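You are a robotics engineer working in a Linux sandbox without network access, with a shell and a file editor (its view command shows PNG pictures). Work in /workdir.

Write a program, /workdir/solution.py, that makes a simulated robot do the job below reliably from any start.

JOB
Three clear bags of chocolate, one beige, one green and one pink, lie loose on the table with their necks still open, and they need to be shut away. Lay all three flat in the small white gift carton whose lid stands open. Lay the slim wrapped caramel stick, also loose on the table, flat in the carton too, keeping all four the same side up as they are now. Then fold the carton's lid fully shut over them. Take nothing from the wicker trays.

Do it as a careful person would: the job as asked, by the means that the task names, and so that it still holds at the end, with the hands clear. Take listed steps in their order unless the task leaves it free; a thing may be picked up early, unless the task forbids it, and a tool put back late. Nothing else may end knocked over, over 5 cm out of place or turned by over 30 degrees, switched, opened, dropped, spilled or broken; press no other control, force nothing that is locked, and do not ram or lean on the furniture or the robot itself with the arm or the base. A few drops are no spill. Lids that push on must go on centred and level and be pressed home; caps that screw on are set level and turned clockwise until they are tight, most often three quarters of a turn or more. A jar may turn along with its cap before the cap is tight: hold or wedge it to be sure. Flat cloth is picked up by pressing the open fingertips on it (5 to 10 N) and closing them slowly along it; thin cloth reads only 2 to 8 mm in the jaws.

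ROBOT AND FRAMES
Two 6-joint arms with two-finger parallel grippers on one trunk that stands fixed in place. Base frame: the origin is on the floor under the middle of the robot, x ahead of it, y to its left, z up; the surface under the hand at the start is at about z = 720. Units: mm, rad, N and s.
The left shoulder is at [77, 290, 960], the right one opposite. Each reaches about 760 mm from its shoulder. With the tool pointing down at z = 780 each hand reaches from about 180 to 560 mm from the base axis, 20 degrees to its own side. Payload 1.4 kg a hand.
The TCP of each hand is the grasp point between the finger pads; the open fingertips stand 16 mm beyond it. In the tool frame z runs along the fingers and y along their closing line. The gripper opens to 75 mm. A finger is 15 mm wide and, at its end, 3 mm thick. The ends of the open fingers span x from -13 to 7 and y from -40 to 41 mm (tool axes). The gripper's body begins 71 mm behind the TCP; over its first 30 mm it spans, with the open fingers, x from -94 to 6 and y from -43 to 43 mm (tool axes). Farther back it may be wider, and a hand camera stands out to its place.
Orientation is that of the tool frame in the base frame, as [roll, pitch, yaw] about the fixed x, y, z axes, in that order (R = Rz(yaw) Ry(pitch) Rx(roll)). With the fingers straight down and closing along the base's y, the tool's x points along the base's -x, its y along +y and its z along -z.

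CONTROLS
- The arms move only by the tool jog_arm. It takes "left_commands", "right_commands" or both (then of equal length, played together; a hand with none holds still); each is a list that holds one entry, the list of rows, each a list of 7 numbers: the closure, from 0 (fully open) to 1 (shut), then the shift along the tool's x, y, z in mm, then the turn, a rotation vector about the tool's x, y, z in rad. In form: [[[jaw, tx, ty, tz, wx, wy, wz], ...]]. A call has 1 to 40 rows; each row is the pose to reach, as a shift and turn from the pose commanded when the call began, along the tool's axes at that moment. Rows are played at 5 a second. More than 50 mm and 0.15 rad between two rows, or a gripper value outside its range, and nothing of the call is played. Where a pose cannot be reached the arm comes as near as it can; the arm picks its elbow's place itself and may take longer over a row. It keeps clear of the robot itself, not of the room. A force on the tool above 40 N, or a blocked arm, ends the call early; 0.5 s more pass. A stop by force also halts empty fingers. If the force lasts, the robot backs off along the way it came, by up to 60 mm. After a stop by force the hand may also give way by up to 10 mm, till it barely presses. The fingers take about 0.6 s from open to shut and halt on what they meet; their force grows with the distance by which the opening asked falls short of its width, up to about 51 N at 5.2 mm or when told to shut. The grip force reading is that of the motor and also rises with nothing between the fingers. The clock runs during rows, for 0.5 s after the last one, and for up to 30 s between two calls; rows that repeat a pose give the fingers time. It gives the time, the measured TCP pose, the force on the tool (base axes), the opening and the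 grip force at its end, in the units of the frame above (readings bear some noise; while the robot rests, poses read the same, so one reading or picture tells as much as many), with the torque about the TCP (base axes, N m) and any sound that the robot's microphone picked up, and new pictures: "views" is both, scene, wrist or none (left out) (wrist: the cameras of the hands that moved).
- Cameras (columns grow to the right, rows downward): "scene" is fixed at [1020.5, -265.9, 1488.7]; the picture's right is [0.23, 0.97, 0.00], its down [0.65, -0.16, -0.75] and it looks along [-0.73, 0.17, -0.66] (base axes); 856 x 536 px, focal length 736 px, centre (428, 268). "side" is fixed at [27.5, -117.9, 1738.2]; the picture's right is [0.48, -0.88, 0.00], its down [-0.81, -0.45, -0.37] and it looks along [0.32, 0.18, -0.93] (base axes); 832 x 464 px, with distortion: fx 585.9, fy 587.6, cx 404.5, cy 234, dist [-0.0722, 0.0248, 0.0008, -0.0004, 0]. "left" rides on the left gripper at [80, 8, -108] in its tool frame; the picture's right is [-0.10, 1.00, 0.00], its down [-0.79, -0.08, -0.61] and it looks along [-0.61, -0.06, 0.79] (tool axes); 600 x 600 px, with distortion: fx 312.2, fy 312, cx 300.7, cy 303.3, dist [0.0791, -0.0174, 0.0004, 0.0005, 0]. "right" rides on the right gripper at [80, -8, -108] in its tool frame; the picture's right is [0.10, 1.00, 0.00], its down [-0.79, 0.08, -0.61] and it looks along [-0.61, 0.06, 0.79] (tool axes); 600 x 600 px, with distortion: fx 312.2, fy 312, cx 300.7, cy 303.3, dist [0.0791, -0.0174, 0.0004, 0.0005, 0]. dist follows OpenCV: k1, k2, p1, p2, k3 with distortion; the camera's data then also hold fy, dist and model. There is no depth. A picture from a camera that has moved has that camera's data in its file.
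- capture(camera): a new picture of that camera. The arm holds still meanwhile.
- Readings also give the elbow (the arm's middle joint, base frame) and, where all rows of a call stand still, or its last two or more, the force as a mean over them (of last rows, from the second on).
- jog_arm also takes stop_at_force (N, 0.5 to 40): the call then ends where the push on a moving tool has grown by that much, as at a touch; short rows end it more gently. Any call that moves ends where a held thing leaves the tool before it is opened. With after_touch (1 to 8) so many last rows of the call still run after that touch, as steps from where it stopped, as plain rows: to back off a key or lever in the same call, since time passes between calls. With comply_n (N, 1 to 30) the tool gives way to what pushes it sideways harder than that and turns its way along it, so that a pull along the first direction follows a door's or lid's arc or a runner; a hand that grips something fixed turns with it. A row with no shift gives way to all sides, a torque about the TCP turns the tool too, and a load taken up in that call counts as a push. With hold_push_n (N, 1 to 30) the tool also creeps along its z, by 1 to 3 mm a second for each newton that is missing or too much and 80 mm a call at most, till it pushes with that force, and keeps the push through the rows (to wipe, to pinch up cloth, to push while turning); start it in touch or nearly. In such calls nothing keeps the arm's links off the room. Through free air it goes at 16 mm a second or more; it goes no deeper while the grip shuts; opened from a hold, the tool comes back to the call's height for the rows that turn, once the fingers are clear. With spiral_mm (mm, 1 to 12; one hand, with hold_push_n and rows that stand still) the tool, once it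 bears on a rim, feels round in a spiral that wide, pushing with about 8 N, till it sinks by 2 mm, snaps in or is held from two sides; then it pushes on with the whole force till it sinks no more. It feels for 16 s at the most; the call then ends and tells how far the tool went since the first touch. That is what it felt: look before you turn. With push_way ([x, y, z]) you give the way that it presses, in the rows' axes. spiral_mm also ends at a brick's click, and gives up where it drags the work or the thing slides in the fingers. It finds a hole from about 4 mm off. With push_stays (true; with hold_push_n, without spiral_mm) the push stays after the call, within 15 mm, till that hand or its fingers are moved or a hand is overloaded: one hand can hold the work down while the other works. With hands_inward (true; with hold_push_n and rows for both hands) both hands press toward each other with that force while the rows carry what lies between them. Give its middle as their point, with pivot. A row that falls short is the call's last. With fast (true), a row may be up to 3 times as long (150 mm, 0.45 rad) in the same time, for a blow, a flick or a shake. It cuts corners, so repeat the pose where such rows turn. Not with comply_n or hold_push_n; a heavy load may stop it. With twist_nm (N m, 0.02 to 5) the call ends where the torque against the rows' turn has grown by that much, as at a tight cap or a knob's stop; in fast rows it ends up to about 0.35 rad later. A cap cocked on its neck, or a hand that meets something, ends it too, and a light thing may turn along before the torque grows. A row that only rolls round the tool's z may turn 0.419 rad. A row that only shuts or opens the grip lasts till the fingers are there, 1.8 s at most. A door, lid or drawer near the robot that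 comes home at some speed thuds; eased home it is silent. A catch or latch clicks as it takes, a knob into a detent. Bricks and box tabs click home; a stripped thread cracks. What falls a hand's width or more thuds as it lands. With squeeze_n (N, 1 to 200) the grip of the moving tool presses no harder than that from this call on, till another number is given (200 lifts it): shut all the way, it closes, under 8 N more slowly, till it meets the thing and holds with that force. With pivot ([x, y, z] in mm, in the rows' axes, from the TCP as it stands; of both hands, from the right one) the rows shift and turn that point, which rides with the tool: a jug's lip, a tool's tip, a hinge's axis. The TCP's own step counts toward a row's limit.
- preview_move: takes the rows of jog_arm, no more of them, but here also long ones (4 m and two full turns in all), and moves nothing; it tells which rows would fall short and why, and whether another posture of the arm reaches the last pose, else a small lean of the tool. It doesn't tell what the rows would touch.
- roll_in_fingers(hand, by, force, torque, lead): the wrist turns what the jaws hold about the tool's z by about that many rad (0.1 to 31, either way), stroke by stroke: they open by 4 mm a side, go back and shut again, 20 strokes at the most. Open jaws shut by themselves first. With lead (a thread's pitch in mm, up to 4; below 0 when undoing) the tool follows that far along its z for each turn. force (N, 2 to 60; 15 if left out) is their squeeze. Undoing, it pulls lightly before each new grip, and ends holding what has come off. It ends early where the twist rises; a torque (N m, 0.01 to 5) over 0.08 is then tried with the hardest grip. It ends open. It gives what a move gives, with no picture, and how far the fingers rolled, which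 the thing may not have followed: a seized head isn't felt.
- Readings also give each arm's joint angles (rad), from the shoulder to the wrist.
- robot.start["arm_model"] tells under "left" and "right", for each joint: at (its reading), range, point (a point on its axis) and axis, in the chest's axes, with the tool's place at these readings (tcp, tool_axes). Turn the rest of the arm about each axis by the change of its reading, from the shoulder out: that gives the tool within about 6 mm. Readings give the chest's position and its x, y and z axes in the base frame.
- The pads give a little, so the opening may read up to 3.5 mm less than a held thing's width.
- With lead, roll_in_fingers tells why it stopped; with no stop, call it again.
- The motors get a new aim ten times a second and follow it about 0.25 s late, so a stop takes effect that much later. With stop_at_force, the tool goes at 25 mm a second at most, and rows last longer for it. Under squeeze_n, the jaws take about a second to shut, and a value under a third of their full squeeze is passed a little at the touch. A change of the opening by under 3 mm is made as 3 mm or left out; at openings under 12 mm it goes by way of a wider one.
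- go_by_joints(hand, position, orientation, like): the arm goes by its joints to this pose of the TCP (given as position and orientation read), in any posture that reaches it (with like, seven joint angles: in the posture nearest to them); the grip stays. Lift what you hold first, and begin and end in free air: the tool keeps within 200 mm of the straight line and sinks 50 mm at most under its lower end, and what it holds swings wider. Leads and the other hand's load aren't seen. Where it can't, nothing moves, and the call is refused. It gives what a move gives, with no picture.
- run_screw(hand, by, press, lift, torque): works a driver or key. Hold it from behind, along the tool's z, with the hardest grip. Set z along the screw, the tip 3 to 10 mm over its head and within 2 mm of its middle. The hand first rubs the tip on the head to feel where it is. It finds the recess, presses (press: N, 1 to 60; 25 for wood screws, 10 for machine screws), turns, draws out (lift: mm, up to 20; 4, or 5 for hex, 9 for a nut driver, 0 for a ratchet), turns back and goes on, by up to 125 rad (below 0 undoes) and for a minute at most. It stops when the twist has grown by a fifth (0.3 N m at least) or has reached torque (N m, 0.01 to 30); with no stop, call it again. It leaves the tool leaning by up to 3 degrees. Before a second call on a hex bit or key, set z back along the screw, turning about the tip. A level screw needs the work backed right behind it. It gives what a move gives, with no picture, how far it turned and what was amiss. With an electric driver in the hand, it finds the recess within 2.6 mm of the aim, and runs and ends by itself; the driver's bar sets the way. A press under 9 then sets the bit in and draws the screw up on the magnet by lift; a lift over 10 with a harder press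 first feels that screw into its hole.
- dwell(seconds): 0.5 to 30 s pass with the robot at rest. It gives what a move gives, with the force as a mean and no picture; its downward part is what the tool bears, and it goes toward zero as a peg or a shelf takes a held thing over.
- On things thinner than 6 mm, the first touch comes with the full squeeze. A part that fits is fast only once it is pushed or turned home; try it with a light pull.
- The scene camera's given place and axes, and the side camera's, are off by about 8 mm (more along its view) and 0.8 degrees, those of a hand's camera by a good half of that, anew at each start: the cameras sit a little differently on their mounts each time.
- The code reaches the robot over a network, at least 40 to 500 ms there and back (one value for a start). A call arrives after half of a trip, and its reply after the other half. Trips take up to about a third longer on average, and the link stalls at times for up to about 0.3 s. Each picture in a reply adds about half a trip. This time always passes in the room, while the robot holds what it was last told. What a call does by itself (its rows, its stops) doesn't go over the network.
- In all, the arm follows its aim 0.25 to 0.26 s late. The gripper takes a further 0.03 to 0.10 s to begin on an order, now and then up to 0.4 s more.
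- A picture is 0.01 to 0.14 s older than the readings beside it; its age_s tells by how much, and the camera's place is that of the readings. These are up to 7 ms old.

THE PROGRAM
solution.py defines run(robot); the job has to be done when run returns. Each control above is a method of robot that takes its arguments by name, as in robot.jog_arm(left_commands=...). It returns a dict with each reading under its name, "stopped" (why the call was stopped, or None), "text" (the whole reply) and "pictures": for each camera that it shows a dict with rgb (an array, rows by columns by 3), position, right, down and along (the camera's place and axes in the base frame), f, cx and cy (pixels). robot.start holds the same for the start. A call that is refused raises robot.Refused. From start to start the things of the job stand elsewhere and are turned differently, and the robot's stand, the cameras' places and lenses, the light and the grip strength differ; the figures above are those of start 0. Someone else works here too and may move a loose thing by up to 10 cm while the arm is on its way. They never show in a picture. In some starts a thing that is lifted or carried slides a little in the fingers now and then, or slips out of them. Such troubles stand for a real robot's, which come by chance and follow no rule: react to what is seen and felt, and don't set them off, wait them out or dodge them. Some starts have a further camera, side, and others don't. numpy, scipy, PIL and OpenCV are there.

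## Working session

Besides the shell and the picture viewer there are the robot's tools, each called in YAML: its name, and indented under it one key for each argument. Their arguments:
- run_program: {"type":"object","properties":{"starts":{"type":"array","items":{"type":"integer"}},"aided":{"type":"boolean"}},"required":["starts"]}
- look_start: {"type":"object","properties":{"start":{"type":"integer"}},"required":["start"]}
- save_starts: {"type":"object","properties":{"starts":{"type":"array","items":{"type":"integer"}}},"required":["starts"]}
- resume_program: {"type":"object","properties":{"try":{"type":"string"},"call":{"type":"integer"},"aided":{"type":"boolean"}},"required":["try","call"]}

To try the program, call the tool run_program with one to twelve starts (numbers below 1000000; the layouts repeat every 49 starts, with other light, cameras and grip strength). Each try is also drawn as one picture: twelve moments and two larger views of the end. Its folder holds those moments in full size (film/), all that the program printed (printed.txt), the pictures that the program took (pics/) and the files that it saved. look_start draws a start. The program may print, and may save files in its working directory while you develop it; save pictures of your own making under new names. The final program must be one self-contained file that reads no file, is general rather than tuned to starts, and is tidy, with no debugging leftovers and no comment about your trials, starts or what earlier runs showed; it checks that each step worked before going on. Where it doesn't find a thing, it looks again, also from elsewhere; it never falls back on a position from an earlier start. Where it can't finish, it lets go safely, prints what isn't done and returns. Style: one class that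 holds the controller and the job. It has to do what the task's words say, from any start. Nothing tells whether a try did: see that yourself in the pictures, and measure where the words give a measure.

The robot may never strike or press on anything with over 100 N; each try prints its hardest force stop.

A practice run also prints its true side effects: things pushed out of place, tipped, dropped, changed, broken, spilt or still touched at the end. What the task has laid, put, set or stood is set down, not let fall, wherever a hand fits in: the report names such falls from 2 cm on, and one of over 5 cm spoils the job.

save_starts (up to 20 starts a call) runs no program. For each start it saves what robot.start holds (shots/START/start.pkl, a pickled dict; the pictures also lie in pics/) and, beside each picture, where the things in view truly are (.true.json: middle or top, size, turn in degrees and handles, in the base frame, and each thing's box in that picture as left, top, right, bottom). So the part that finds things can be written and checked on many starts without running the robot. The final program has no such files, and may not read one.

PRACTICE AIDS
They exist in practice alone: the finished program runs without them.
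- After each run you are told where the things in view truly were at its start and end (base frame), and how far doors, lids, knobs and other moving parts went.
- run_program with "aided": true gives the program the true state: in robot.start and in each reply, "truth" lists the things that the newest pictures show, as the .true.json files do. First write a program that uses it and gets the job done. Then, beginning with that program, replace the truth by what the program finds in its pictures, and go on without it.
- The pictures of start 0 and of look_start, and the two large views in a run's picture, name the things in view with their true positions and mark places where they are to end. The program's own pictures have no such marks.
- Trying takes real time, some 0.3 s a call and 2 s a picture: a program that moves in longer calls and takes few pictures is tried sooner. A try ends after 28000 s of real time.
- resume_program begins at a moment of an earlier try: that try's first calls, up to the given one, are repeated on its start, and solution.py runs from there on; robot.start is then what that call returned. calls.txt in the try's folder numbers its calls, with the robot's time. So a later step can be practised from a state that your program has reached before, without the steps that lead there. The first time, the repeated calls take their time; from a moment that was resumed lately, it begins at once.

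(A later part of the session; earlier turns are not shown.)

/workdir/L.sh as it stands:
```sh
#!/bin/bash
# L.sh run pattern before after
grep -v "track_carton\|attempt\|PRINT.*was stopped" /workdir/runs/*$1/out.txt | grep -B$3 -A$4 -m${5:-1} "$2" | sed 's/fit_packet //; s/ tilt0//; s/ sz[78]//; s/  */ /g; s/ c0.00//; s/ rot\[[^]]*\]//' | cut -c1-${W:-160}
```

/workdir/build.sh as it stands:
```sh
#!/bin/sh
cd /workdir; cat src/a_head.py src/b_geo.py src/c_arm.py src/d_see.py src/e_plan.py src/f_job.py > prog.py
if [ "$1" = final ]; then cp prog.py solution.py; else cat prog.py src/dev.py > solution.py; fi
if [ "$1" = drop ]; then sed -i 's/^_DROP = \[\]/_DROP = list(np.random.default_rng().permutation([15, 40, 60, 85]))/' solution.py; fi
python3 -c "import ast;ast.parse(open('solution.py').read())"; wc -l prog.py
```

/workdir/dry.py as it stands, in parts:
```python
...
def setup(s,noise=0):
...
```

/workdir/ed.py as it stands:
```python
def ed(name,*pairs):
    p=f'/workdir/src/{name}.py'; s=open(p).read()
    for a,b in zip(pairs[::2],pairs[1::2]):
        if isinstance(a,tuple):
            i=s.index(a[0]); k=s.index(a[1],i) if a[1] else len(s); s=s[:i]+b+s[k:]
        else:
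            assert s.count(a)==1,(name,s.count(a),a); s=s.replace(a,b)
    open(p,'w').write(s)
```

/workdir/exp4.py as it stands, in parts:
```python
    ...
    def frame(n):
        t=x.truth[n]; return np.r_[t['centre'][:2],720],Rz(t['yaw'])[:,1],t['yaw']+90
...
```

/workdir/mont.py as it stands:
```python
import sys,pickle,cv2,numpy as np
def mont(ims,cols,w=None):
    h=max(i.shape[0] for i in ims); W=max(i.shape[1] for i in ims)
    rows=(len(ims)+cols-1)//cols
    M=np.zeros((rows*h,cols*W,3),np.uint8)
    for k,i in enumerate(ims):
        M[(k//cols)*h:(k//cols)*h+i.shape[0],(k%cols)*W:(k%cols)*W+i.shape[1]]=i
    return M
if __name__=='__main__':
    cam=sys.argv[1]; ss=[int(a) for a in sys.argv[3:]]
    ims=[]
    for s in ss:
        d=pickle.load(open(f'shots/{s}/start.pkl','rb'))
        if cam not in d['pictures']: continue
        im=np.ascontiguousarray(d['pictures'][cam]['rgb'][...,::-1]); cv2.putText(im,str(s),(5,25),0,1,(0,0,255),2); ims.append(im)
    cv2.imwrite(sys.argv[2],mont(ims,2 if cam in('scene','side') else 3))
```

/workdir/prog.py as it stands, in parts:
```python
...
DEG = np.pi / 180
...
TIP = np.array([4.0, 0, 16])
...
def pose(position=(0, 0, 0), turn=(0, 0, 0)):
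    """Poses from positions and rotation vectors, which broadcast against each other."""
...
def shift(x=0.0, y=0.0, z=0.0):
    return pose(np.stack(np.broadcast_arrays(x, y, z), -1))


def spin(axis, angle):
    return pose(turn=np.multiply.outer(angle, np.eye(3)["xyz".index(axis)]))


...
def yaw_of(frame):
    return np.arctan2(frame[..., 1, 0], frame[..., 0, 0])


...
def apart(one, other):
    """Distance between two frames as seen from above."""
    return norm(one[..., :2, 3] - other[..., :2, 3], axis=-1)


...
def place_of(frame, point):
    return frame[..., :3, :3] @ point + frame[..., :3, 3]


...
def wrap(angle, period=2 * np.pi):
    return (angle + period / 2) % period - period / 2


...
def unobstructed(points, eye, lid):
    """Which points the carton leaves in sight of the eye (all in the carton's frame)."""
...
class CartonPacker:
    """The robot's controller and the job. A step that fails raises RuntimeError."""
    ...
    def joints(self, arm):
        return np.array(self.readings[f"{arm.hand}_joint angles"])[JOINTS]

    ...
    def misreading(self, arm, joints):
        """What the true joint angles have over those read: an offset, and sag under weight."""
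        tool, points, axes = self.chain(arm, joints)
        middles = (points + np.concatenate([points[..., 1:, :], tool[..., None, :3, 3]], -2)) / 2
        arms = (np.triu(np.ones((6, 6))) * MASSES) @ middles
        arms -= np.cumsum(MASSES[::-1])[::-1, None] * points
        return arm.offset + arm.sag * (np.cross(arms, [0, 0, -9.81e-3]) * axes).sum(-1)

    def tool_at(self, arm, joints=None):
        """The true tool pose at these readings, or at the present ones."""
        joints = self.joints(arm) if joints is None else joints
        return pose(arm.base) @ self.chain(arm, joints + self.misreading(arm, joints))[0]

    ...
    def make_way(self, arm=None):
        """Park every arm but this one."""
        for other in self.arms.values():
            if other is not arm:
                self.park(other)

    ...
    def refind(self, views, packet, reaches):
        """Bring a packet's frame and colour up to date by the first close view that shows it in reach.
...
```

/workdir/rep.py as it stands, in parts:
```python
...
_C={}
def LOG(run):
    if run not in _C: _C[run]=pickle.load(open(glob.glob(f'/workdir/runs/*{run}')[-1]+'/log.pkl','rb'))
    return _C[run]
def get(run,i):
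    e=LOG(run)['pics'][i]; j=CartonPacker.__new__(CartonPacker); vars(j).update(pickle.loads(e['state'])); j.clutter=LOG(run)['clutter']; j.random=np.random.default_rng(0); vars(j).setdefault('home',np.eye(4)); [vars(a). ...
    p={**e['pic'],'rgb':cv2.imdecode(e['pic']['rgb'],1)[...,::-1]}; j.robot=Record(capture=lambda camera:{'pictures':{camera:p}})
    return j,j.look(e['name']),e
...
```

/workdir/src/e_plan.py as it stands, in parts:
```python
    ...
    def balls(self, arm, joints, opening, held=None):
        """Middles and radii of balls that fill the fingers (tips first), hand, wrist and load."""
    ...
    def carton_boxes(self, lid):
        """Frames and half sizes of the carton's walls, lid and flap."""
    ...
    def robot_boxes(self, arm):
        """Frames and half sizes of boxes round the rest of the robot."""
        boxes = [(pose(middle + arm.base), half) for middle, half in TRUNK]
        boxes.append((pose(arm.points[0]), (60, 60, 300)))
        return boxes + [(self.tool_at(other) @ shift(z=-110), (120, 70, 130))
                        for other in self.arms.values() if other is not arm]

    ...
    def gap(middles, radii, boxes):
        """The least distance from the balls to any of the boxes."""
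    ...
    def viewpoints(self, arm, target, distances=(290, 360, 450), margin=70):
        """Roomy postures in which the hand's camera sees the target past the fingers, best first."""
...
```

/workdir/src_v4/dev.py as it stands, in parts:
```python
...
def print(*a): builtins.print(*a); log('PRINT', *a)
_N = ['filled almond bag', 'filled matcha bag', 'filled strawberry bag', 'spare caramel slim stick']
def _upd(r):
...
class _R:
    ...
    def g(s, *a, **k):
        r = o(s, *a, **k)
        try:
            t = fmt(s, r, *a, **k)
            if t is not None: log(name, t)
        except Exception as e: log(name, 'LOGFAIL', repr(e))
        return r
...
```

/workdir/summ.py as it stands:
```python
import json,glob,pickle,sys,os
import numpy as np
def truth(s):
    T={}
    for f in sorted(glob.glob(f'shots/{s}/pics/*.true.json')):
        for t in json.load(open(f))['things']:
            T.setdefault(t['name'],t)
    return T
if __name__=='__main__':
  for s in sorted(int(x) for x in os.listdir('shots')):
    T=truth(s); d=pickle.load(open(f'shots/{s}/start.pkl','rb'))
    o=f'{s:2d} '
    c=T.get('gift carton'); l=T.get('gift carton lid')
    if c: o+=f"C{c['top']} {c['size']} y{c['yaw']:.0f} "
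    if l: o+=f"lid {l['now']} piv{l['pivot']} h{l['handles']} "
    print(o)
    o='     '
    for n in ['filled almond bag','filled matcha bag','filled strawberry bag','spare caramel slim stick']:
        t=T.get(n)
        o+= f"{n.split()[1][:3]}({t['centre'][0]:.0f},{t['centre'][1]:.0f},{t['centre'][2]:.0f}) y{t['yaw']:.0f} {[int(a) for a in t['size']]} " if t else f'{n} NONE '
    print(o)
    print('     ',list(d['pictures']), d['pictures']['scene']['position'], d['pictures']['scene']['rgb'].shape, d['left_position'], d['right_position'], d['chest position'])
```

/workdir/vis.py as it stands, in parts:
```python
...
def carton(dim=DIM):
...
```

```bash
cd /workdir && rm -rf runs/*/pics; W=150 ./L.sh 031_start26 "row 9" 12 32; echo; W=150 ./L.sh 031_start18 "pushed aside" 10 16; grep -h -A3 "plan_nudge" runs/031*/out.txt | head -5
```

```text
[224] plan_grip 5.0 left p38 s30 l0 a5 w70 
[224] plan_nudge LOGFAIL TypeError('<lambda>() takes 3 positional arguments but 4 were given')
[225] set_jaw w0.0
[233] lower h6.8 d[ 9.1 -2.8] F[-4.4, 0.7, 1.7]
[242] note_packets p72 car 2.06 [573. 195.]
[242] plan_grip 0.3 left p15 s0 l0 a-12 w54 
[244] best_packet p73 refind o0.94 s0.52 r0.09 t1.42 ERR caramel [ 0.6 -2.4 9. ]/-1.5
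[244] plan_grip 0.2 left p15 s0 l0 a-12 w54 
[247] best_packet p74 refind o0.71 s0.75 r0.08 t1.38 ERR caramel [ 9.3 -3. 15. ]/-1.5
[254] lower h0.8 d[-2.1 -1.3] F[-6.0, 1.5, 1.1]
[255] set_jaw w28.1
[257] p75 pick o0.30 s0.74 r0.08 c0.96 t1.53 moved[-12. -0.7 -0. ]/-1.5 ERR caramel [-4.3 -3.6 0.6]/-2.1 tilt1
[258] TEXT stopped in row 9 (left hand): the held thing left the tool; the commanded pose is now the measured one ['stopped in row 9 (left hand): the 
[264] note_packets p79 car 1.91 [585. 245.]
[267] fit_carton p80 left met0 share0.00 lid121.0 ERR [14.1 -4.7 0. ]/-4.0
[269] find_stray p81 s0.77 c1.00 [-248.6 -10.8 0. ]/-168.8 nod-0 ERR caramel [-35.5 4.9 1. ]/171.2 tilt180
[269] plan_grip inf left p-45 s-30 l-4 a-45 w70 
[269] count_in False [-248.6 -10.8 0. ]/-168.8 carton ERR [-1.2 2.5 0. ]/-1.0
[269] plan_grip inf left p-45 s-30 l-4 a-45 w70 
[271] best_packet p82 refind o0.42 s0.51 r0.08 t1.19 ERR caramel [-36.1 -0.8 18. ]/178.7 tilt180
[271] plan_grip inf left p-45 s-30 l-4 a-45 w70 
[271] plan_nudge LOGFAIL TypeError('<lambda>() takes 3 positional arguments but 4 were given')
[271] PRINT Setback: no grip brings the caramel stick to the carton.
[277] note_packets p86 car 1.90 [585. 245.]
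[279] fit_carton p87 left met0 share0.00 lid121.0 ERR [14.2 -4.6 0. ]/-3.9
[286] fit_carton p90 left met0 share0.00 lid121.0 ERR [14.2 -4.6 0. ]/-3.9
[288] find_stray p91 s0.79 c0.99 [-250.4 -2.9 9.4]/-170.7 nod11 ERR caramel [-34.4 12.9 10.4]/169.4 tilt180
[288] plan_grip 1.5 left p30 s0 l0 a-28 w54 
[288] plan_grip 1.5 left p30 s0 l0 a-28 w54 
[291] best_packet p92 refind o0.12 s0.69 r0.08 t1.26 ERR caramel [-35.6 6.4 27.3]/172.5 tilt180
[291] plan_grip 1.0 left p23 s0 l0 a-12 w54 
[294] best_packet p93 refind o0.09 s0.71 r0.08 t1.30 ERR caramel [-15.1 3.3 27. ]/169.4 tilt180
[300] lower h-5.5 d[-1.1 0.3] F[-3.8, 1.8, 1.1]
[301] set_jaw w28.1
[303] p94 pick o0.23 s0.65 r0.08 c0.74 t1.24 moved[-9. -1. 0.]/-0.0 ERR caramel [-3.5 1.1 0.8]/178.8 tilt179
[305] p95 lay o0.03 s0.69 r0.08 c0.72 t1.05 moved[-1. 1. 0.]/-0.0 ERR caramel [-4.1 0.1 1.4]/178.1 tilt169
[305] fit_carton p95 left met70 share0.90 lid121.0 ERR [-0.7 2.4 1.8]/-1.0
[315] lower h2.0 d[ 2.6 -3.7] F[0.9, -0.1, 1.6]
[320] p96 lay o0.01 s0.61 r0.08 c0.70 t0.97 moved[-6. -0.2 0. ]/1.5 ERR caramel [ 1.2 -0.4 0.5]/-179.7 tilt180
[320] count_in True [ 2.2 0.3 29.5]/91.3 carton ERR [-0.7 2.4 0. ]/-1.0
[325] note_packets p100 
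[325] plan_fold 0.1 right x[-0.7 -0.7 0.1] z[-0.3 0.1 -1. ]
[326] set_jaw w0.0
[331] TEXT None ['heard: thud']
[336] lower h2.1 d[4.6 5. ] F[2.1, 1.7, 0.7]

[108] fit_carton p35 right met46 share0.94 lid121.0 ERR [-2.8 -1.1 0. ]/-0.4
[117] lower h6.0 d[-0.8 -0. ] F[-3.5, -2.8, 3.6]
[122] p36 lay o0.00 s0.92 r-0.15 c0.89 t1.36 moved[1. 0. 0.]/1.5 ERR matcha [-0.1 3.3 -0.5]/0.8
[122] count_in True [ 0.8 0.3 12.5]/91.2 carton ERR [-2.8 -1.1 0. ]/-0.4
[127] note_packets p40 bag 2.20 [ 243. -142.] | car 2.12 [424. 86.] | car 1.27 [771. 353.]
[127] plan_grip inf right p-45 s-30 l-4 a-45 w75 
[129] best_packet p41 refind o0.83 s0.62 r0.06 t1.36 ERR almond [-1.2 -1.2 11. ]/0.5
[129] plan_grip inf right p-45 s-30 l-4 a-45 w75 
[129] plan_nudge LOGFAIL TypeError('<lambda>() takes 3 positional arguments but 4 were given')
[130] set_jaw w0.0
[136] PRINT Setback: the right hand is pushed aside on its way down.
[144] fit_carton p45 scene met106 share0.74 lid121.0 ERR [-2.1 2.1 0.2]/-0.5
[144] note_packets p45 bag 2.23 [ 246. -135.] | car 2.13 [424. 86.] | car 1.26 [771. 353.]
[144] plan_grip inf right p-45 s-30 l-4 a-45 w75 
[146] best_packet p46 refind o0.75 s0.66 r0.06 t1.31 ERR almond [ 0.5 -1.2 11. ]/-0.5
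[146] plan_grip inf right p-45 s-30 l-4 a-45 w75 
[146] plan_nudge LOGFAIL TypeError('<lambda>() takes 3 positional arguments but 4 were given')
[147] set_jaw w0.0
[153] lower h13.0 d[1.7 5.2] F[1.0, 0.1, 1.8]
[161] fit_carton p50 scene met108 share0.75 lid121.0 ERR [-2.2 2.2 0.2]/-0.6
[161] note_packets p50 bag 2.31 [ 335. -229.] | car 2.12 [424. 86.] | car 1.27 [771. 353.]
[161] plan_grip 0.0 right p7 s0 l0 a-12 w70 
[163] best_packet p51 refind o0.76 s0.73 r0.06 t1.39 ERR almond [ 1.7 -1.2 8. ]/-1.0
[163] plan_grip 0.0 right p7 s0 l0 a-12 w70 
[166] best_packet p52 refind o0.78 s0.76 r0.06 t1.40 ERR almond [ 2.7 -0.2 5. ]/-1.0
[172] lower h0.6 d[-2.2 -0.4] F[0.0, 0.3, 2.8]
[173] set_jaw w42.8
[75] plan_nudge LOGFAIL TypeError('<lambda>() takes 3 positional arguments but 4 were given')
[76] set_jaw w0.0
[83] lower h2.3 d[-0.6 -0.1] rot[-0.6  0.3  0.6] F[1.9, 0.1, -1.2]
[91] track_carton [324.9 -18.9 720. ]/-109.5 lid121.0 ERR [-1.9  2.4  0. ]/-0.5
--
```

```bash
cd /workdir && sed -i "s/^_wrap('plan_nudge'.*/_wrap('plan_nudge', lambda s, r, p, l: f\"{r.cost:.1f} {r.arm.hand} from{place_of(inv(p.frame) @ r.tools[0], TIP)[:2]} {(r.tools[-1] - r.tools[0])[:2, 3]} x{r.tools[0][:3, 0]} z{r.tools[0][:3, 2]}\" if r else 'none')/" src/dev.py && cat > t48.py <<'E'
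from rep import *
import re
N=['filled almond bag', 'filled matcha bag', 'filled strawberry bag', 'spare caramel slim stick']
import rep
for f in sorted(glob.glob('/workdir/runs/0[123]*/out.txt')):
    run=f.split('/')[-2]
    if int(run[:3])<15: continue
    L=open(f).read().split('\n')
    for l in L:
        if 'TEXT' in l and 'held thing left' in l and os.path.exists(f[:-7]+'log.pkl'):
            n=int(re.match(r'\[(\d+)',l)[1]); P=LOG(run)['pics']
            b=[e for e in P if e['call']<n][-1]; a=[e for e in P if e['call']>n][:6]
            try:
                j=CartonPacker.__new__(CartonPacker); vars(j).update(pickle.loads(b['state'])); [vars(x).setdefault('base',np.zeros(3)) for x in j.arms.values()]
                m=[m for m in LOG(run)['moves'] if m['n']>=n][0]; arm=j.arms['left' if 'left hand' in l else 'right']; m=[m for m in LOG(run)['moves'] if m['n']>=n and m['hand']==arm.hand][0]
                t=j.tool_at(arm,m['here']); tip=place_of(t,TIP); t0=place_of(j.tool_at(arm),TIP)
                name=min((x for x in N if x in b['truth']),key=lambda x:norm(t0-b['truth'][x]['centre'])); T0,T1=b['truth'][name],a[-1]['truth'][name]
                along=(t0-T0['centre'])[:2]@[np.cos((T0['yaw']+90)*DEG),np.sin((T0['yaw']+90)*DEG)]
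                h=t@arm.held.frame if arm.held else np.eye(4)
                print(run,name.split()[1],f"h{tip[2]-720:.0f} along{along:.0f} nod{h[2,0]/DEG:.0f} roll{h[2,1]/DEG:.0f} dc{apart(t,j.carton.frame):.0f} -> z{T1['centre'][2]} tilt{T1.get('tilt')} went",(inv(h)@pose(T1['centre']))[:2,3].round(),f"turn{wrap((T1['yaw']+90)*DEG-yaw_of(h))/DEG:.0f}")
            except Exception as e: print(run,'?',repr(e))
    rep._C.clear()
E
OMP_NUM_THREADS=1 python3 t48.py; python3 rep.py 031_start26 74 75 81 92 94 96
```

```text
015_start2 almond h13 along4 nod0 roll0 dc195 -> z724.0 tilt0 went [ 502. -141.] turn-23
016_start26 matcha h154 along-10 nod-4 roll-1 dc197 -> z724.0 tilt0 went [15. -3.] turn-0
017_start12 caramel h34 along-16 nod0 roll-0 dc208 -> z723.0 tilt0 went [-1. -2.] turn-1
017_start17 caramel h35 along-13 nod0 roll0 dc25 -> z730.0 tilt20 went [329.  58.] turn-111
020_start53 matcha h70 along-14 nod-2 roll-0 dc118 -> z724.0 tilt0 went [  5. -14.] turn-8
021_start59 caramel h33 along-19 nod0 roll0 dc232 -> z723.0 tilt0 went [440. 334.] turn20
021_start67 caramel h69 along-30 nod-0 roll-0 dc53 -> z734.0 tilt138 went [ 3. 27.] turn-177
021_start72 almond h188 along-12 nod0 roll-0 dc197 -> z724.0 tilt0 went [ 19. -11.] turn2
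022_start116 matcha h69 along-14 nod1 roll-1 dc223 -> z724.0 tilt0 went [ 21. -25.] turn-4
031_start26 strawberry h73 along-9 nod3 roll-2 dc54 -> z724.0 tilt0 went [ 11. -30.] turn13
031_start26 matcha h155 along-14 nod-3 roll-0 dc161 -> z724.0 tilt0 went [ 18. -12.] turn4
031_start26 caramel h65 along-4 nod4 roll2 dc214 -> z723.0 tilt180 went [-29. -31.] turn171
```

View /workdir/v/a.png

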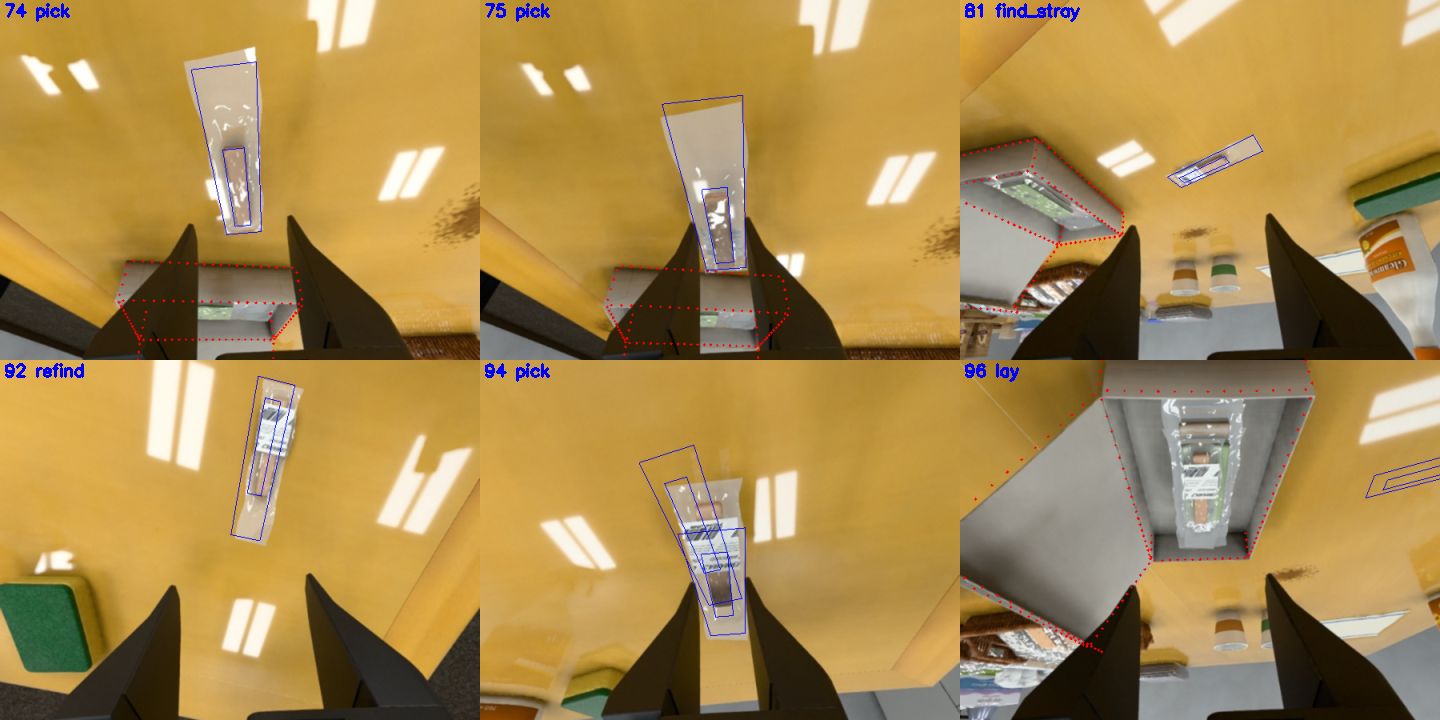

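```bash
cd /workdir && cat > t49.py <<'E'
from rep import *
run,pic,a,b=sys.argv[1],*map(int,sys.argv[2:])
j,v,e=get(run,pic)
for m in LOG(run)['moves']:
    if a<=m['n']<=b:
        arm=j.arms[m['hand']]; g,t=j.tool_at(arm,m['W'][-1]),j.tool_at(arm,m.get('got',m['here'])); q=m.get('got',m['here'])
        B=j.balls(arm,m['W'][-1],np.array(0.)); R=j.balls(arm,m['W'][-1]-j.misreading(arm,q),np.array(0.))
        print(m['n'],m['why'],place_of(g,TIP).round(),'miss',(t-g)[:3,3].round(1),'dq',((q-m['W'][-1])/DEG).round(1),'gap carton %.0f trunk %.0f'%(j.gap(*B,j.carton_boxes(j.carton.lid)),j.gap(*R,j.robot_boxes(arm)[:1])),'z',g[:3,2],'x',g[:3,0])
E
OMP_NUM_THREADS=1 python3 t49.py 031_start18 41 130 154
```

```text
130 travel [ 262. -141.  760.] miss [0.1 0.3 1.1] dq [-0.1 -0.3 -0.   0.3 -0.3 -0.2] gap carton 16 trunk 21 z [ 0.2   0.68 -0.71] x [-0.2  -0.68 -0.71]
131 slide [ 262. -141.  746.] miss [-1.3 -0.7 -0.8] dq [-0.   0.1  0.1  0.1  0.1  0.2] gap carton 12 trunk 21 z [ 0.2   0.68 -0.71] x [-0.2  -0.68 -0.71]
132 lower [ 262. -141.  728.] miss [2.8 3.7 3.4] dq [ 0.1 -0.3  0.  -0.9 -0.8 -0.3] gap carton 15 trunk 21 z [ 0.2   0.68 -0.71] x [-0.2  -0.68 -0.71]
133 lower [ 262. -141.  724.] miss [11.7  6.1  7.3] dq [-0.2 -0.7 -0.7 -1.5 -0.8  0. ] gap carton 15 trunk 21 z [ 0.2   0.68 -0.71] x [-0.2  -0.68 -0.71]
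134 lower [ 262. -141.  720.] miss [14.   9.  10.4] dq [-0.  -0.8 -0.3 -3.3 -1.2  0. ] gap carton 16 trunk 21 z [ 0.2   0.68 -0.71] x [-0.2  -0.68 -0.71]
137 lift [ 278. -130.  781.] miss [-0.2 -1.5 -1.8] dq [ 0.1  0.2 -0.   0.2  0.7  0.1] gap carton 5 trunk 32 z [ 0.24  0.72 -0.65] x [-0.14 -0.64 -0.75]
138 travel [ 330. -300. 1005.] miss [-1.   0.  -0.5] dq [ 0.  -0.4  0.4 -0.2 -0.  -0.3] gap carton 210 trunk 209 z [ 0.21  0.21 -0.96] x [-0.67 -0.69 -0.3 ]
144 travel [ 222. -115.  923.] miss [ 0.7  1.9 -2.4] dq [-0.3  0.7 -0.3 -0.3 -0.5 -0.4] gap carton 63 trunk 60 z [ 0.18 -0.18 -0.97] x [ 0.68 -0.68  0.26]
147 travel [ 263. -137.  760.] miss [0.4 0.2 0.9] dq [-0.  -0.2  0.2 -0.2 -0.1  0.2] gap carton 40 trunk 43 z [-0.03  0.53 -0.85] x [-0.44  0.75  0.49]
149 slide [ 263. -137.  746.] miss [-0.5  0.1 -0.4] dq [ 0.1  0.1  0.  -0.   0.  -0.1] gap carton 33 trunk 35 z [-0.03  0.53 -0.85] x [-0.44  0.75  0.49]
150 lower [ 263. -137.  728.] miss [0.6 1.9 5.8] dq [-0.4 -0.6 -0.   0.7 -1.7  0.1] gap carton 22 trunk 29 z [-0.03  0.53 -0.85] x [-0.44  0.75  0.49]
151 lower [ 263. -137.  724.] miss [0.9 4.8 9. ] dq [-0.3 -0.7 -0.   0.5 -2.9  0.1] gap carton 20 trunk 28 z [-0.03  0.53 -0.85] x [-0.44  0.75  0.49]
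153 push [ 360. -239.  725.] miss [-4.6  5.1  8. ] dq [-0.  -0.7  0.5  1.6 -1.9  0. ] gap carton 82 trunk 125 z [-0.03  0.53 -0.85] x [-0.44  0.75  0.49]
154 lift [ 355. -233.  778.] miss [ 1.9 -3.5 -8.4] dq [ 0.2  0.3  0.5 -2.4  1.9  0. ] gap carton 103 trunk 134 z [-0.05  0.56 -0.83] x [-0.43  0.74  0.53]
```

```bash
cd /workdir && python3 - <<'E'
from ed import ed
ed('e_plan','(shift(shape.sweet_at) @ spin("z", way','(shift(shape.sweet_at, 0, 4) @ spin("z", way')
E
./build.sh
```

```text
1486 prog.py
```

run_program:
  starts: [981,987,1000,1003,1008,1028]
  aided: true

```text
start 981: the program ran to its end; ended at 510 s after 216 calls; force stops 0; side effects: none; picture: runs/032_start981/film.png
truly, at the start (base frame, mm): filled almond bag middle [432.0, -157.0, 724.0], turned 106.0 degrees; gift carton top [420.0, 78.0, 722.0], turned -3.0 degrees; filled matcha bag middle [331.0, -273.0, 724.0], turned -121.0 degrees; filled strawberry bag middle [425.0, 255.0, 724.0], turned 31.0 degrees; spare caramel slim stick middle [630.0, 189.0, 723.0], turned 159.0 degrees; gift carton lid middle [503.0, 73.0, 810.0], turned to 120.1 degrees (shut 0.0, open 150.0); lemon cake middle [302.0, -498.0, 762.0], turned -97.0 degrees; berry cake middle [266.0, -497.0, 759.0], turned -97.0 degrees; berry cake middle [236.0, -494.0, 760.0], turned -97.0 degrees; lemon cake middle [331.0, -500.0, 762.0], turned -97.0 degrees; lemon cake middle [361.0, -503.0, 764.0], turned -97.0 degrees; white cake middle [298.0, -552.0, 762.0], turned -97.0 degrees; pistachio cake middle [266.0, -554.0, 761.0], turned -97.0 degrees; pistachio cake middle [236.0, -550.0, 761.0], turned -97.0 degrees; white cake middle [330.0, -554.0, 764.0], turned -97.0 degrees;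 cake menu card middle [197.0, -534.0, 757.0], turned -97.0 degrees
truly, at the end (base frame, mm): filled almond bag middle [424.0, 76.0, 745.0], turned 178.0 degrees; gift carton top [421.0, 76.0, 722.0], turned -3.0 degrees; filled matcha bag middle [424.0, 76.0, 737.0], turned -4.0 degrees; filled strawberry bag middle [423.0, 79.0, 728.0], turned -3.0 degrees; spare caramel slim stick middle [423.0, 69.0, 753.0], turned 178.0 degrees; gift carton lid middle [418.0, 77.0, 759.0], turned to -0.0 degrees (shut 0.0, open 150.0); lemon cake middle [331.0, -500.0, 762.0], turned -97.0 degrees; lemon cake middle [302.0, -498.0, 762.0], turned -97.0 degrees; lemon cake middle [361.0, -503.0, 764.0], turned -97.0 degrees; berry cake middle [266.0, -497.0, 759.0], turned -97.0 degrees; berry cake middle [236.0, -494.0, 760.0], turned -97.0 degrees; blueberry name card middle [525.0, -339.0, 734.0], turned -99.0 degrees; caramel name card middle [515.0, -407.0, 734.0], turned -99.0 degrees; white cake middle [330.0, -554.0, 764.0], turned -97.0 degrees; white cake middle [361.0, -557.0, 768.0], turned -97.0 degrees; white cake middle [298.0, -552.0, 762.0], turned -97.0 degrees
truly, parts that move: gift carton lid turns from 0 (shut) to 150 (open) degrees: 120.1 at the start, -0 to 120.6 on the way, -0 at the end; spray bottle trigger turns from 0 (shut) to 20 (open) degrees: -0 at the start, -0 to -0 on the way, -0 at the end
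The job is done.

start 987: the program ran to its end; ended at 31 s after 19 calls; force stops 0; side effects: none; picture: runs/032_start987/film.png
truly, at the start (base frame, mm): filled almond bag middle [451.0, -163.0, 724.0], turned 51.0 degrees; gift carton top [567.0, -43.0, 722.0], turned 152.0 degrees; filled matcha bag middle [639.0, -184.0, 724.0], turned 128.0 degrees; filled strawberry bag middle [356.0, 193.0, 724.0], turned 74.0 degrees; spare caramel slim stick middle [507.0, 262.0, 723.0], turned -156.0 degrees; gift carton lid middle [493.0, -4.0, 810.0], turned to 120.1 degrees (shut 0.0, open 150.0); gift carton middle [567.0, -43.0, 739.0], turned 152.0 degrees; sponge middle [345.0, 488.0, 736.0]
truly, at the end (base frame, mm): filled almond bag middle [451.0, -163.0, 724.0], turned 51.0 degrees; gift carton top [567.0, -43.0, 722.0], turned 152.0 degrees; filled matcha bag middle [639.0, -184.0, 724.0], turned 128.0 degrees; filled strawberry bag middle [356.0, 193.0, 724.0], turned 74.0 degrees; spare caramel slim stick middle [507.0, 262.0, 723.0], turned -156.0 degrees; gift carton lid middle [493.0, -4.0, 810.0], turned to 120.1 degrees (shut 0.0, open 150.0); sponge middle [345.0, 488.0, 736.0]; spray bottle middle [467.0, 591.0, 855.0], turned 10.0 degrees
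truly, parts that move: gift carton lid turns from 0 (shut) to 150 (open) degrees: 120.1 at the start, 120.1 to 120.1 on the way, 120.1 at the end
Setback: the left hand's views of the carton disagree.
Setback: the left hand's views of the carton disagree.
Setback: the left hand's views of the carton disagree.
Setback: the left hand's views of the carton disagree.
Setback: the left hand's views of the carton disagree.
Setback: the left hand's views of the carton disagree.
Setback: the left hand's views of the carton disagree.
Not done: finding the carton, laying the first bag in, laying the second bag in, laying the third bag in, laying the caramel stick in, shutting the lid.

start 1000: the program ran to its end; ended at 596 s after 249 calls; force stops 0; side effects: none; picture: runs/032_start1000/film.png
truly, at the start (base frame, mm): filled almond bag middle [200.0, -231.0, 724.0], turned 52.0 degrees; gift carton top [389.0, 30.0, 722.0], turned -81.0 degrees; filled matcha bag middle [394.0, -252.0, 724.0], turned -118.0 degrees; filled strawberry bag middle [259.0, 206.0, 724.0], turned -121.0 degrees; spare caramel slim stick middle [574.0, 305.0, 723.0], turned -177.0 degrees; gift carton lid middle [402.0, -53.0, 810.0], turned to 120.1 degrees (shut 0.0, open 150.0); gift carton middle [389.0, 30.0, 739.0], turned -81.0 degrees; berry cake middle [287.0, -419.0, 760.0], turned -86.0 degrees; blueberry name card middle [543.0, -216.0, 734.0], turned -89.0 degrees; lemon cake middle [352.0, -411.0, 762.0], turned -87.0 degrees; berry cake middle [316.0, -417.0, 759.0], turned -87.0 degrees; lemon cake middle [381.0, -408.0, 762.0], turned -87.0 degrees; lemon cake middle [411.0, -406.0, 764.0], turned -87.0 degrees; blueberry chocolate bar middle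 [594.0, -217.0, 755.0], turned -93.0 degrees; caramel name card middle [545.0, -284.0, 734.0], turned -89.0 degrees
truly, at the end (base frame, mm): filled almond bag middle [382.0, 31.0, 745.0], turned 100.0 degrees; gift carton top [389.0, 30.0, 722.0], turned -81.0 degrees; filled matcha bag middle [395.0, 34.0, 728.0], turned -81.0 degrees; filled strawberry bag middle [388.0, 30.0, 737.0], turned -81.0 degrees; spare caramel slim stick middle [393.0, 27.0, 753.0], turned -82.0 degrees; gift carton lid middle [389.0, 33.0, 759.0], turned to -0.0 degrees (shut 0.0, open 150.0); lemon cake middle [352.0, -411.0, 762.0], turned -87.0 degrees; lemon cake middle [381.0, -408.0, 762.0], turned -87.0 degrees; berry cake middle [316.0, -417.0, 759.0], turned -87.0 degrees; lemon cake middle [411.0, -406.0, 764.0], turned -87.0 degrees; berry cake middle [287.0, -419.0, 760.0], turned -86.0 degrees; white cake middle [357.0, -466.0, 762.0], turned -87.0 degrees; white cake middle [389.0, -462.0, 764.0], turned -87.0 degrees; pistachio cake middle [326.0, -473.0, 761.0], turned -87.0 degrees; white cake middle [420.0, -459.0, 768.0], turned -87.0 degrees; pistachio cake middle [297.0, -475.0, 761.0], turned -87.0 degrees
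truly, parts that move: gift carton lid turns from 0 (shut) to 150 (open) degrees: 120.1 at the start, -0 to 120.6 on the way, -0 at the end; spray bottle trigger turns from 0 (shut) to 20 (open) degrees: -0 at the start, -0 to -0 on the way, -0 at the end
Setback: the bag is not where it was seen.
The job is done.

start 1003: the program ran to its end; ended at 567 s after 239 calls; force stops 0; side effects: none; picture: runs/032_start1003/film.png
truly, at the start (base frame, mm): filled almond bag middle [213.0, -49.0, 724.0], turned 19.0 degrees; gift carton top [445.0, 61.0, 722.0], turned -100.0 degrees; filled matcha bag middle [327.0, -93.0, 724.0], turned 176.0 degrees; filled strawberry bag middle [222.0, 248.0, 724.0], turned 49.0 degrees; spare caramel slim stick middle [566.0, 355.0, 723.0], turned 126.0 degrees; gift carton lid middle [431.0, -22.0, 810.0], turned to 120.1 degrees (shut 0.0, open 150.0); gift carton middle [445.0, 61.0, 739.0], turned -100.0 degrees; sponge middle [566.0, 473.0, 736.0]; spray bottle trigger middle [693.0, 494.0, 945.0], turned to -0.0 degrees (shut 0.0, open 20.0); berry cake middle [329.0, -409.0, 760.0], turned -88.0 degrees; blueberry name card middle [592.0, -215.0, 734.0], turned -91.0 degrees; berry cake middle [359.0, -408.0, 759.0], turned -89.0 degrees; lemon cake middle [395.0, -404.0, 762.0], turned -88.0 degrees
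truly, at the end (base frame, mm): filled almond bag middle [447.0, 69.0, 745.0], turned 76.0 degrees; gift carton top [445.0, 61.0, 722.0], turned -100.0 degrees; filled matcha bag middle [441.0, 63.0, 728.0], turned -101.0 degrees; filled strawberry bag middle [447.0, 64.0, 737.0], turned 77.0 degrees; spare caramel slim stick middle [446.0, 64.0, 753.0], turned 79.0 degrees; gift carton lid middle [446.0, 65.0, 759.0], turned to -0.0 degrees (shut 0.0, open 150.0); berry cake middle [329.0, -409.0, 760.0], turned -88.0 degrees; berry cake middle [359.0, -408.0, 759.0], turned -89.0 degrees; lemon cake middle [395.0, -404.0, 762.0], turned -88.0 degrees; lemon cake middle [424.0, -401.0, 762.0], turned -89.0 degrees; lemon cake middle [454.0, -400.0, 764.0], turned -89.0 degrees; cake menu card middle [296.0, -455.0, 757.0], turned -89.0 degrees; pistachio cake middle [338.0, -465.0, 761.0], turned -89.0 degrees; pistachio cake middle [367.0, -465.0, 761.0], turned -89.0 degrees; white cake middle [398.0, -458.0, 762.0], turned -89.0 degrees; white cake middle [430.0, -455.0, 764.0], turned -89.0 degrees
truly, parts that move: gift carton lid turns from 0 (shut) to 150 (open) degrees: 120.1 at the start, -0 to 120.6 on the way, -0 at the end; spray bottle trigger turns from 0 (shut) to 20 (open) degrees: -0 at the start, -0 to -0 on the way, -0 at the end
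The job is done.

start 1008: the program ran to its end; ended at 587 s after 216 calls; force stops 0; side effects: none; picture: runs/032_start1008/film.png
truly, at the start (base frame, mm): filled almond bag middle [250.0, 8.0, 724.0], turned 78.0 degrees; gift carton top [322.0, 154.0, 722.0], turned -90.0 degrees; filled matcha bag middle [245.0, -166.0, 724.0], turned -6.0 degrees; filled strawberry bag middle [221.0, 333.0, 724.0], turned -70.0 degrees; spare caramel slim stick middle [558.0, 359.0, 723.0], turned 82.0 degrees; gift carton lid middle [323.0, 70.0, 810.0], turned to 120.1 degrees (shut 0.0, open 150.0); gift carton middle [322.0, 154.0, 739.0], turned -90.0 degrees; sponge middle [524.0, 470.0, 736.0]; spray bottle trigger middle [649.0, 502.0, 945.0], turned to -0.0 degrees (shut 0.0, open 20.0)
truly, at the end (base frame, mm): filled almond bag middle [320.0, 153.0, 737.0], turned 91.0 degrees; gift carton top [322.0, 152.0, 722.0], turned -90.0 degrees; filled matcha bag middle [323.0, 155.0, 728.0], turned 83.0 degrees; filled strawberry bag middle [321.0, 150.0, 745.0], turned -90.0 degrees; spare caramel slim stick middle [318.0, 150.0, 753.0], turned 91.0 degrees; gift carton lid middle [322.0, 155.0, 759.0], turned to -0.0 degrees (shut 0.0, open 150.0); berry cake middle [361.0, -429.0, 760.0], turned -83.0 degrees; berry cake middle [390.0, -425.0, 759.0], turned -84.0 degrees; lemon cake middle [426.0, -418.0, 762.0], turned -84.0 degrees; lemon cake middle [455.0, -413.0, 762.0], turned -84.0 degrees; cake menu card middle [332.0, -477.0, 757.0], turned -84.0 degrees; lemon cake middle [484.0, -409.0, 764.0], turned -84.0 degrees; gift carton middle [322.0, 152.0, 739.0], turned -90.0 degrees; pistachio cake middle [374.0, -484.0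, 761.0], turned -84.0 degrees; pistachio cake middle [403.0, -480.0, 761.0], turned -84.0 degrees; white cake middle [434.0, -472.0, 762.0], turned -84.0 degrees
truly, parts that move: gift carton lid turns from 0 (shut) to 150 (open) degrees: 120.1 at the start, -0 to 120.7 on the way, -0 at the end; spray bottle trigger turns from 0 (shut) to 20 (open) degrees: -0 at the start, -0 to -0 on the way, -0 at the end
The job is done.

start 1028: the program ran to its end; ended at 538 s after 228 calls; force stops 0; side effects: none; picture: runs/032_start1028/film.png
truly, at the start (base frame, mm): filled almond bag middle [270.0, -167.0, 724.0], turned -80.0 degrees; gift carton top [491.0, 39.0, 722.0], turned 76.0 degrees; filled matcha bag middle [376.0, -255.0, 724.0], turned -83.0 degrees; filled strawberry bag middle [331.0, 291.0, 724.0], turned 70.0 degrees; spare caramel slim stick middle [453.0, 268.0, 723.0], turned -160.0 degrees; gift carton lid middle [511.0, 120.0, 810.0], turned to 120.1 degrees (shut 0.0, open 150.0); gift carton middle [491.0, 39.0, 739.0], turned 76.0 degrees; berry cake middle [349.0, -376.0, 760.0], turned -83.0 degrees; berry cake middle [379.0, -373.0, 759.0], turned -84.0 degrees; lemon cake middle [415.0, -365.0, 762.0], turned -83.0 degrees; lemon cake middle [443.0, -360.0, 762.0], turned -84.0 degrees; lemon cake middle [473.0, -356.0, 764.0], turned -84.0 degrees; blueberry name card middle [594.0, -159.0, 734.0], turned -86.0 degrees; cake menu card middle [321.0, -425.0, 757.0], turned -84.0 degrees
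truly, at the end (base frame, mm): filled almond bag middle [501.0, 36.0, 737.0], turned 77.0 degrees; gift carton top [491.0, 39.0, 722.0], turned 76.0 degrees; filled matcha bag middle [494.0, 40.0, 745.0], turned -101.0 degrees; filled strawberry bag middle [497.0, 37.0, 728.0], turned 76.0 degrees; spare caramel slim stick middle [495.0, 41.0, 753.0], turned -103.0 degrees; gift carton lid middle [490.0, 35.0, 759.0], turned to -0.0 degrees (shut 0.0, open 150.0); berry cake middle [349.0, -376.0, 760.0], turned -83.0 degrees; berry cake middle [379.0, -373.0, 759.0], turned -84.0 degrees; lemon cake middle [415.0, -365.0, 762.0], turned -83.0 degrees; lemon cake middle [443.0, -360.0, 762.0], turned -84.0 degrees; cake menu card middle [321.0, -425.0, 757.0], turned -84.0 degrees; pistachio cake middle [363.0, -431.0, 761.0], turned -84.0 degrees; pistachio cake middle [392.0, -428.0, 761.0], turned -84.0 degrees; white cake middle [423.0, -419.0, 762.0], turned -84.0 degrees; lemon cake middle [473.0, -356.0, 764.0], turned -84.0 degrees; white cake middle [454.0, -413.0, 764.0], turned -84.0 degrees
truly, parts that move: gift carton lid turns from 0 (shut) to 150 (open) degrees: 120.1 at the start, -0 to 120.6 on the way, -0 at the end; spray bottle trigger turns from 0 (shut) to 20 (open) degrees: -0 at the start, -0 to -0 on the way, -0 at the end
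Setback: the bag is not where it was seen.
The job is done.
```

```bash
cd /workdir && rm -rf runs/*/pics; head -8 runs/032_start987/out.txt | cut -c1-150; cat > t46.py <<'E'
from dry import *
j,v,e=get('032_start987',len(LOG('032_start987')['pics'])-1); print(j.carton.frame[:2,3],yaw_of(j.carton.frame)/DEG,j.carton.lid/DEG,[len(j.viewpoints(a,place_of(j.carton.frame,[15,0,55]))) for a in j.arms.values()])
for s in range(49):
    j=setup(s); j.clutter=None; j.loose=[]; j.make_way()
    n=[[len(j.viewpoints(a,place_of(j.carton.frame,t))) for a in j.arms.values()] for t in ([15,0,55],[-20,0,55])]
    if min(n[0])<40: print(s,n)
E
OMP_NUM_THREADS=1 OPENBLAS_NUM_THREADS=1 python3 t46.py; grep -h "plan_nudge" -A4 runs/032*/out.txt | grep -v "set_jaw\|track\|fit_carton" | cut -c1-140
```

```text
[4] search_carton [571.  -55.4 728.9]/152.6 met174 share0.97 ERR [-9.4  9.   8.9]/0.6
[6] PRINT Setback: the left hand's views of the carton disagree.
[9] search_carton [571.1 -55.4 728.9]/152.6 met175 share0.98 ERR [-9.4  9.1  8.9]/0.6
[9] PRINT Setback: the left hand's views of the carton disagree.
[11] search_carton [570.7 -55.5 728.5]/152.6 met174 share0.97 ERR [-9.2  9.3  8.5]/0.6
[11] PRINT Setback: the left hand's views of the carton disagree.
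[13] search_carton [571.1 -55.4 729. ]/152.6 met175 share0.98 ERR [-9.4  9.   9. ]/0.6
[13] PRINT Setback: the left hand's views of the carton disagree.
[571.44 -55.25] 152.50243964287614 120.99977625851936 [0, 38]
7 [[4, 36], [9, 28]]
11 [[51, 30], [77, 36]]
25 [[65, 23], [68, 20]]
26 [[97, 35], [103, 24]]
28 [[73, 39], [71, 35]]
29 [[103, 30], [113, 53]]
36 [[63, 36], [74, 39]]
[88] plan_nudge 0.8 left from[-20. -39.] [40.8 62.9] x[-0.1  1.  -0. ] z[-0.4 -0.  -0.9]
[96] lower h3.5 d[-0.2 -0.1] rot[ 1.   0.5 -0.2] F[-0.9, 0.4, 4.2]
[104] note_packets p37 bag 2.07 [ 196. -240.] | car 2.01 [575. 308.] | bag 1.92 [278. 308.]
--
[144] plan_nudge 1.4 right from[-20.   0.] [74.6  7.8] x[-0.5 -0.7  0.5] z[-0.5 -0.2 -0.8]
[153] lower h9.9 d[-4.3 -4.1] rot[-0.6  2.   0.1] F[0.1, 0.2, 1.4]
[161] note_packets p51 bag 2.33 [ 259. -226.] | car 2.05 [574. 309.]
--
[77] plan_nudge 0.3 left from[-20.  -0.] [74.9  3.9] x[-0.2  1.  -0. ] z[-0.2 -0.  -1. ]
[86] lower h-0.9 d[0.5 0.3] rot[ 0.3  0.5 -0.3] F[-0.7, 0.5, 3.1]
[94] note_packets p31 car 2.25 [567. 358.] | bag 1.97 [264. 295.] | bag 1.83 [211. -53.] | bag 1.46 [725. 498.]
--
[132] plan_nudge 3.2 right from[-20.  39.] [71.3 23.2] x[-0.2  0.9  0.5] z[-0.5  0.3 -0.8]
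[139] lower h8.5 d[0.6 1.2] rot[1.  1.3 0.4] F[0.1, 0.7, 1.7]
[147] note_packets p45 car 2.26 [565. 361.] | bag 1.95 [255. -26.] | bag 1.45 [725. 498.]
--
[76] plan_nudge none
[78] best_packet p28 refind o0.66 s0.61 r0.05 t1.21 ERR almond [ 0.6 -3.5 11. ]/-1.5 sz8 tilt0
[80] slide miss[0.4 0.3 2.1]
[86] lower h3.9 d[ 0.8 -0.5] rot[ 0.1 -0.1  0. ] F[0.0, -0.9, 1.8]
--
[113] plan_nudge 0.6 left from[-20.   0.] [ 67.7 -32.3] x[-0.3 -1.  -0. ] z[-0.4  0.1 -0.9]
[121] lower h3.8 d[ 0.4 -0.2] rot[-0.5  0.3  0.9] F[-1.2, -0.1, 2.5]
[129] note_packets p40 car 2.24 [562. 360.] | bag 2.18 [266. 308.]
--
[121] plan_nudge 0.3 right from[-20.  -0.] [-9.8 74.4] x[-1.  -0.3 -0. ] z[ 0.1 -0.2 -1. ]
[129] lower h6.1 d[0.7 0.1] rot[ 0.3  0.1 -0.1] F[3.9, 1.4, 0.8]
[137] note_packets p46 bag 2.27 [ 369. -196.] | car 2.05 [453. 268.] | bag 1.33 [ 264. -121.]
--
[148] plan_nudge 1.3 left from[-13.  30.] [-69.3  28.7] x[-0.7  0.3 -0.7] z[ 0.7 -0.3 -0.7]
[157] lower h2.6 d[3.2 0.2] rot[-0.2 -0.9  0.6] F[-2.4, -0.2, 1.8]
[165] note_packets p49 car 2.16 [559. 213.] | car 1.30 [647. 345.]
```

```bash
cd /workdir && python3 - <<'E'
from ed import ed
ed('e_plan',('''        if self.carton:
            into = inv(self.carton.frame)
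            eyes''','        return joints[good][np.argsort'),
'''        if self.clutter is None:
            good &= norm((middles - arm.points[0])[..., :2], axis=-1).max(1) < 460
            good &= abs(middles[..., 1]).max(1) < 360
        if self.carton:
            into = inv(self.carton.frame)
            eyes = (into @ self.tool_at(arm, joints) @ arm.mount)[:, :3, 3]
            good &= self.gap(middles, radii, self.carton_boxes(self.carton.lid)) > margin
            seeing = good & unobstructed(place_of(into, target), eyes, self.carton.lid)
            # To calibrate, views of the lid's back will do where there are few others.
            good = good if self.clutter is None and seeing.sum() < 18 else seeing
''')
E
./build.sh
```

```text
1488 prog.py
```

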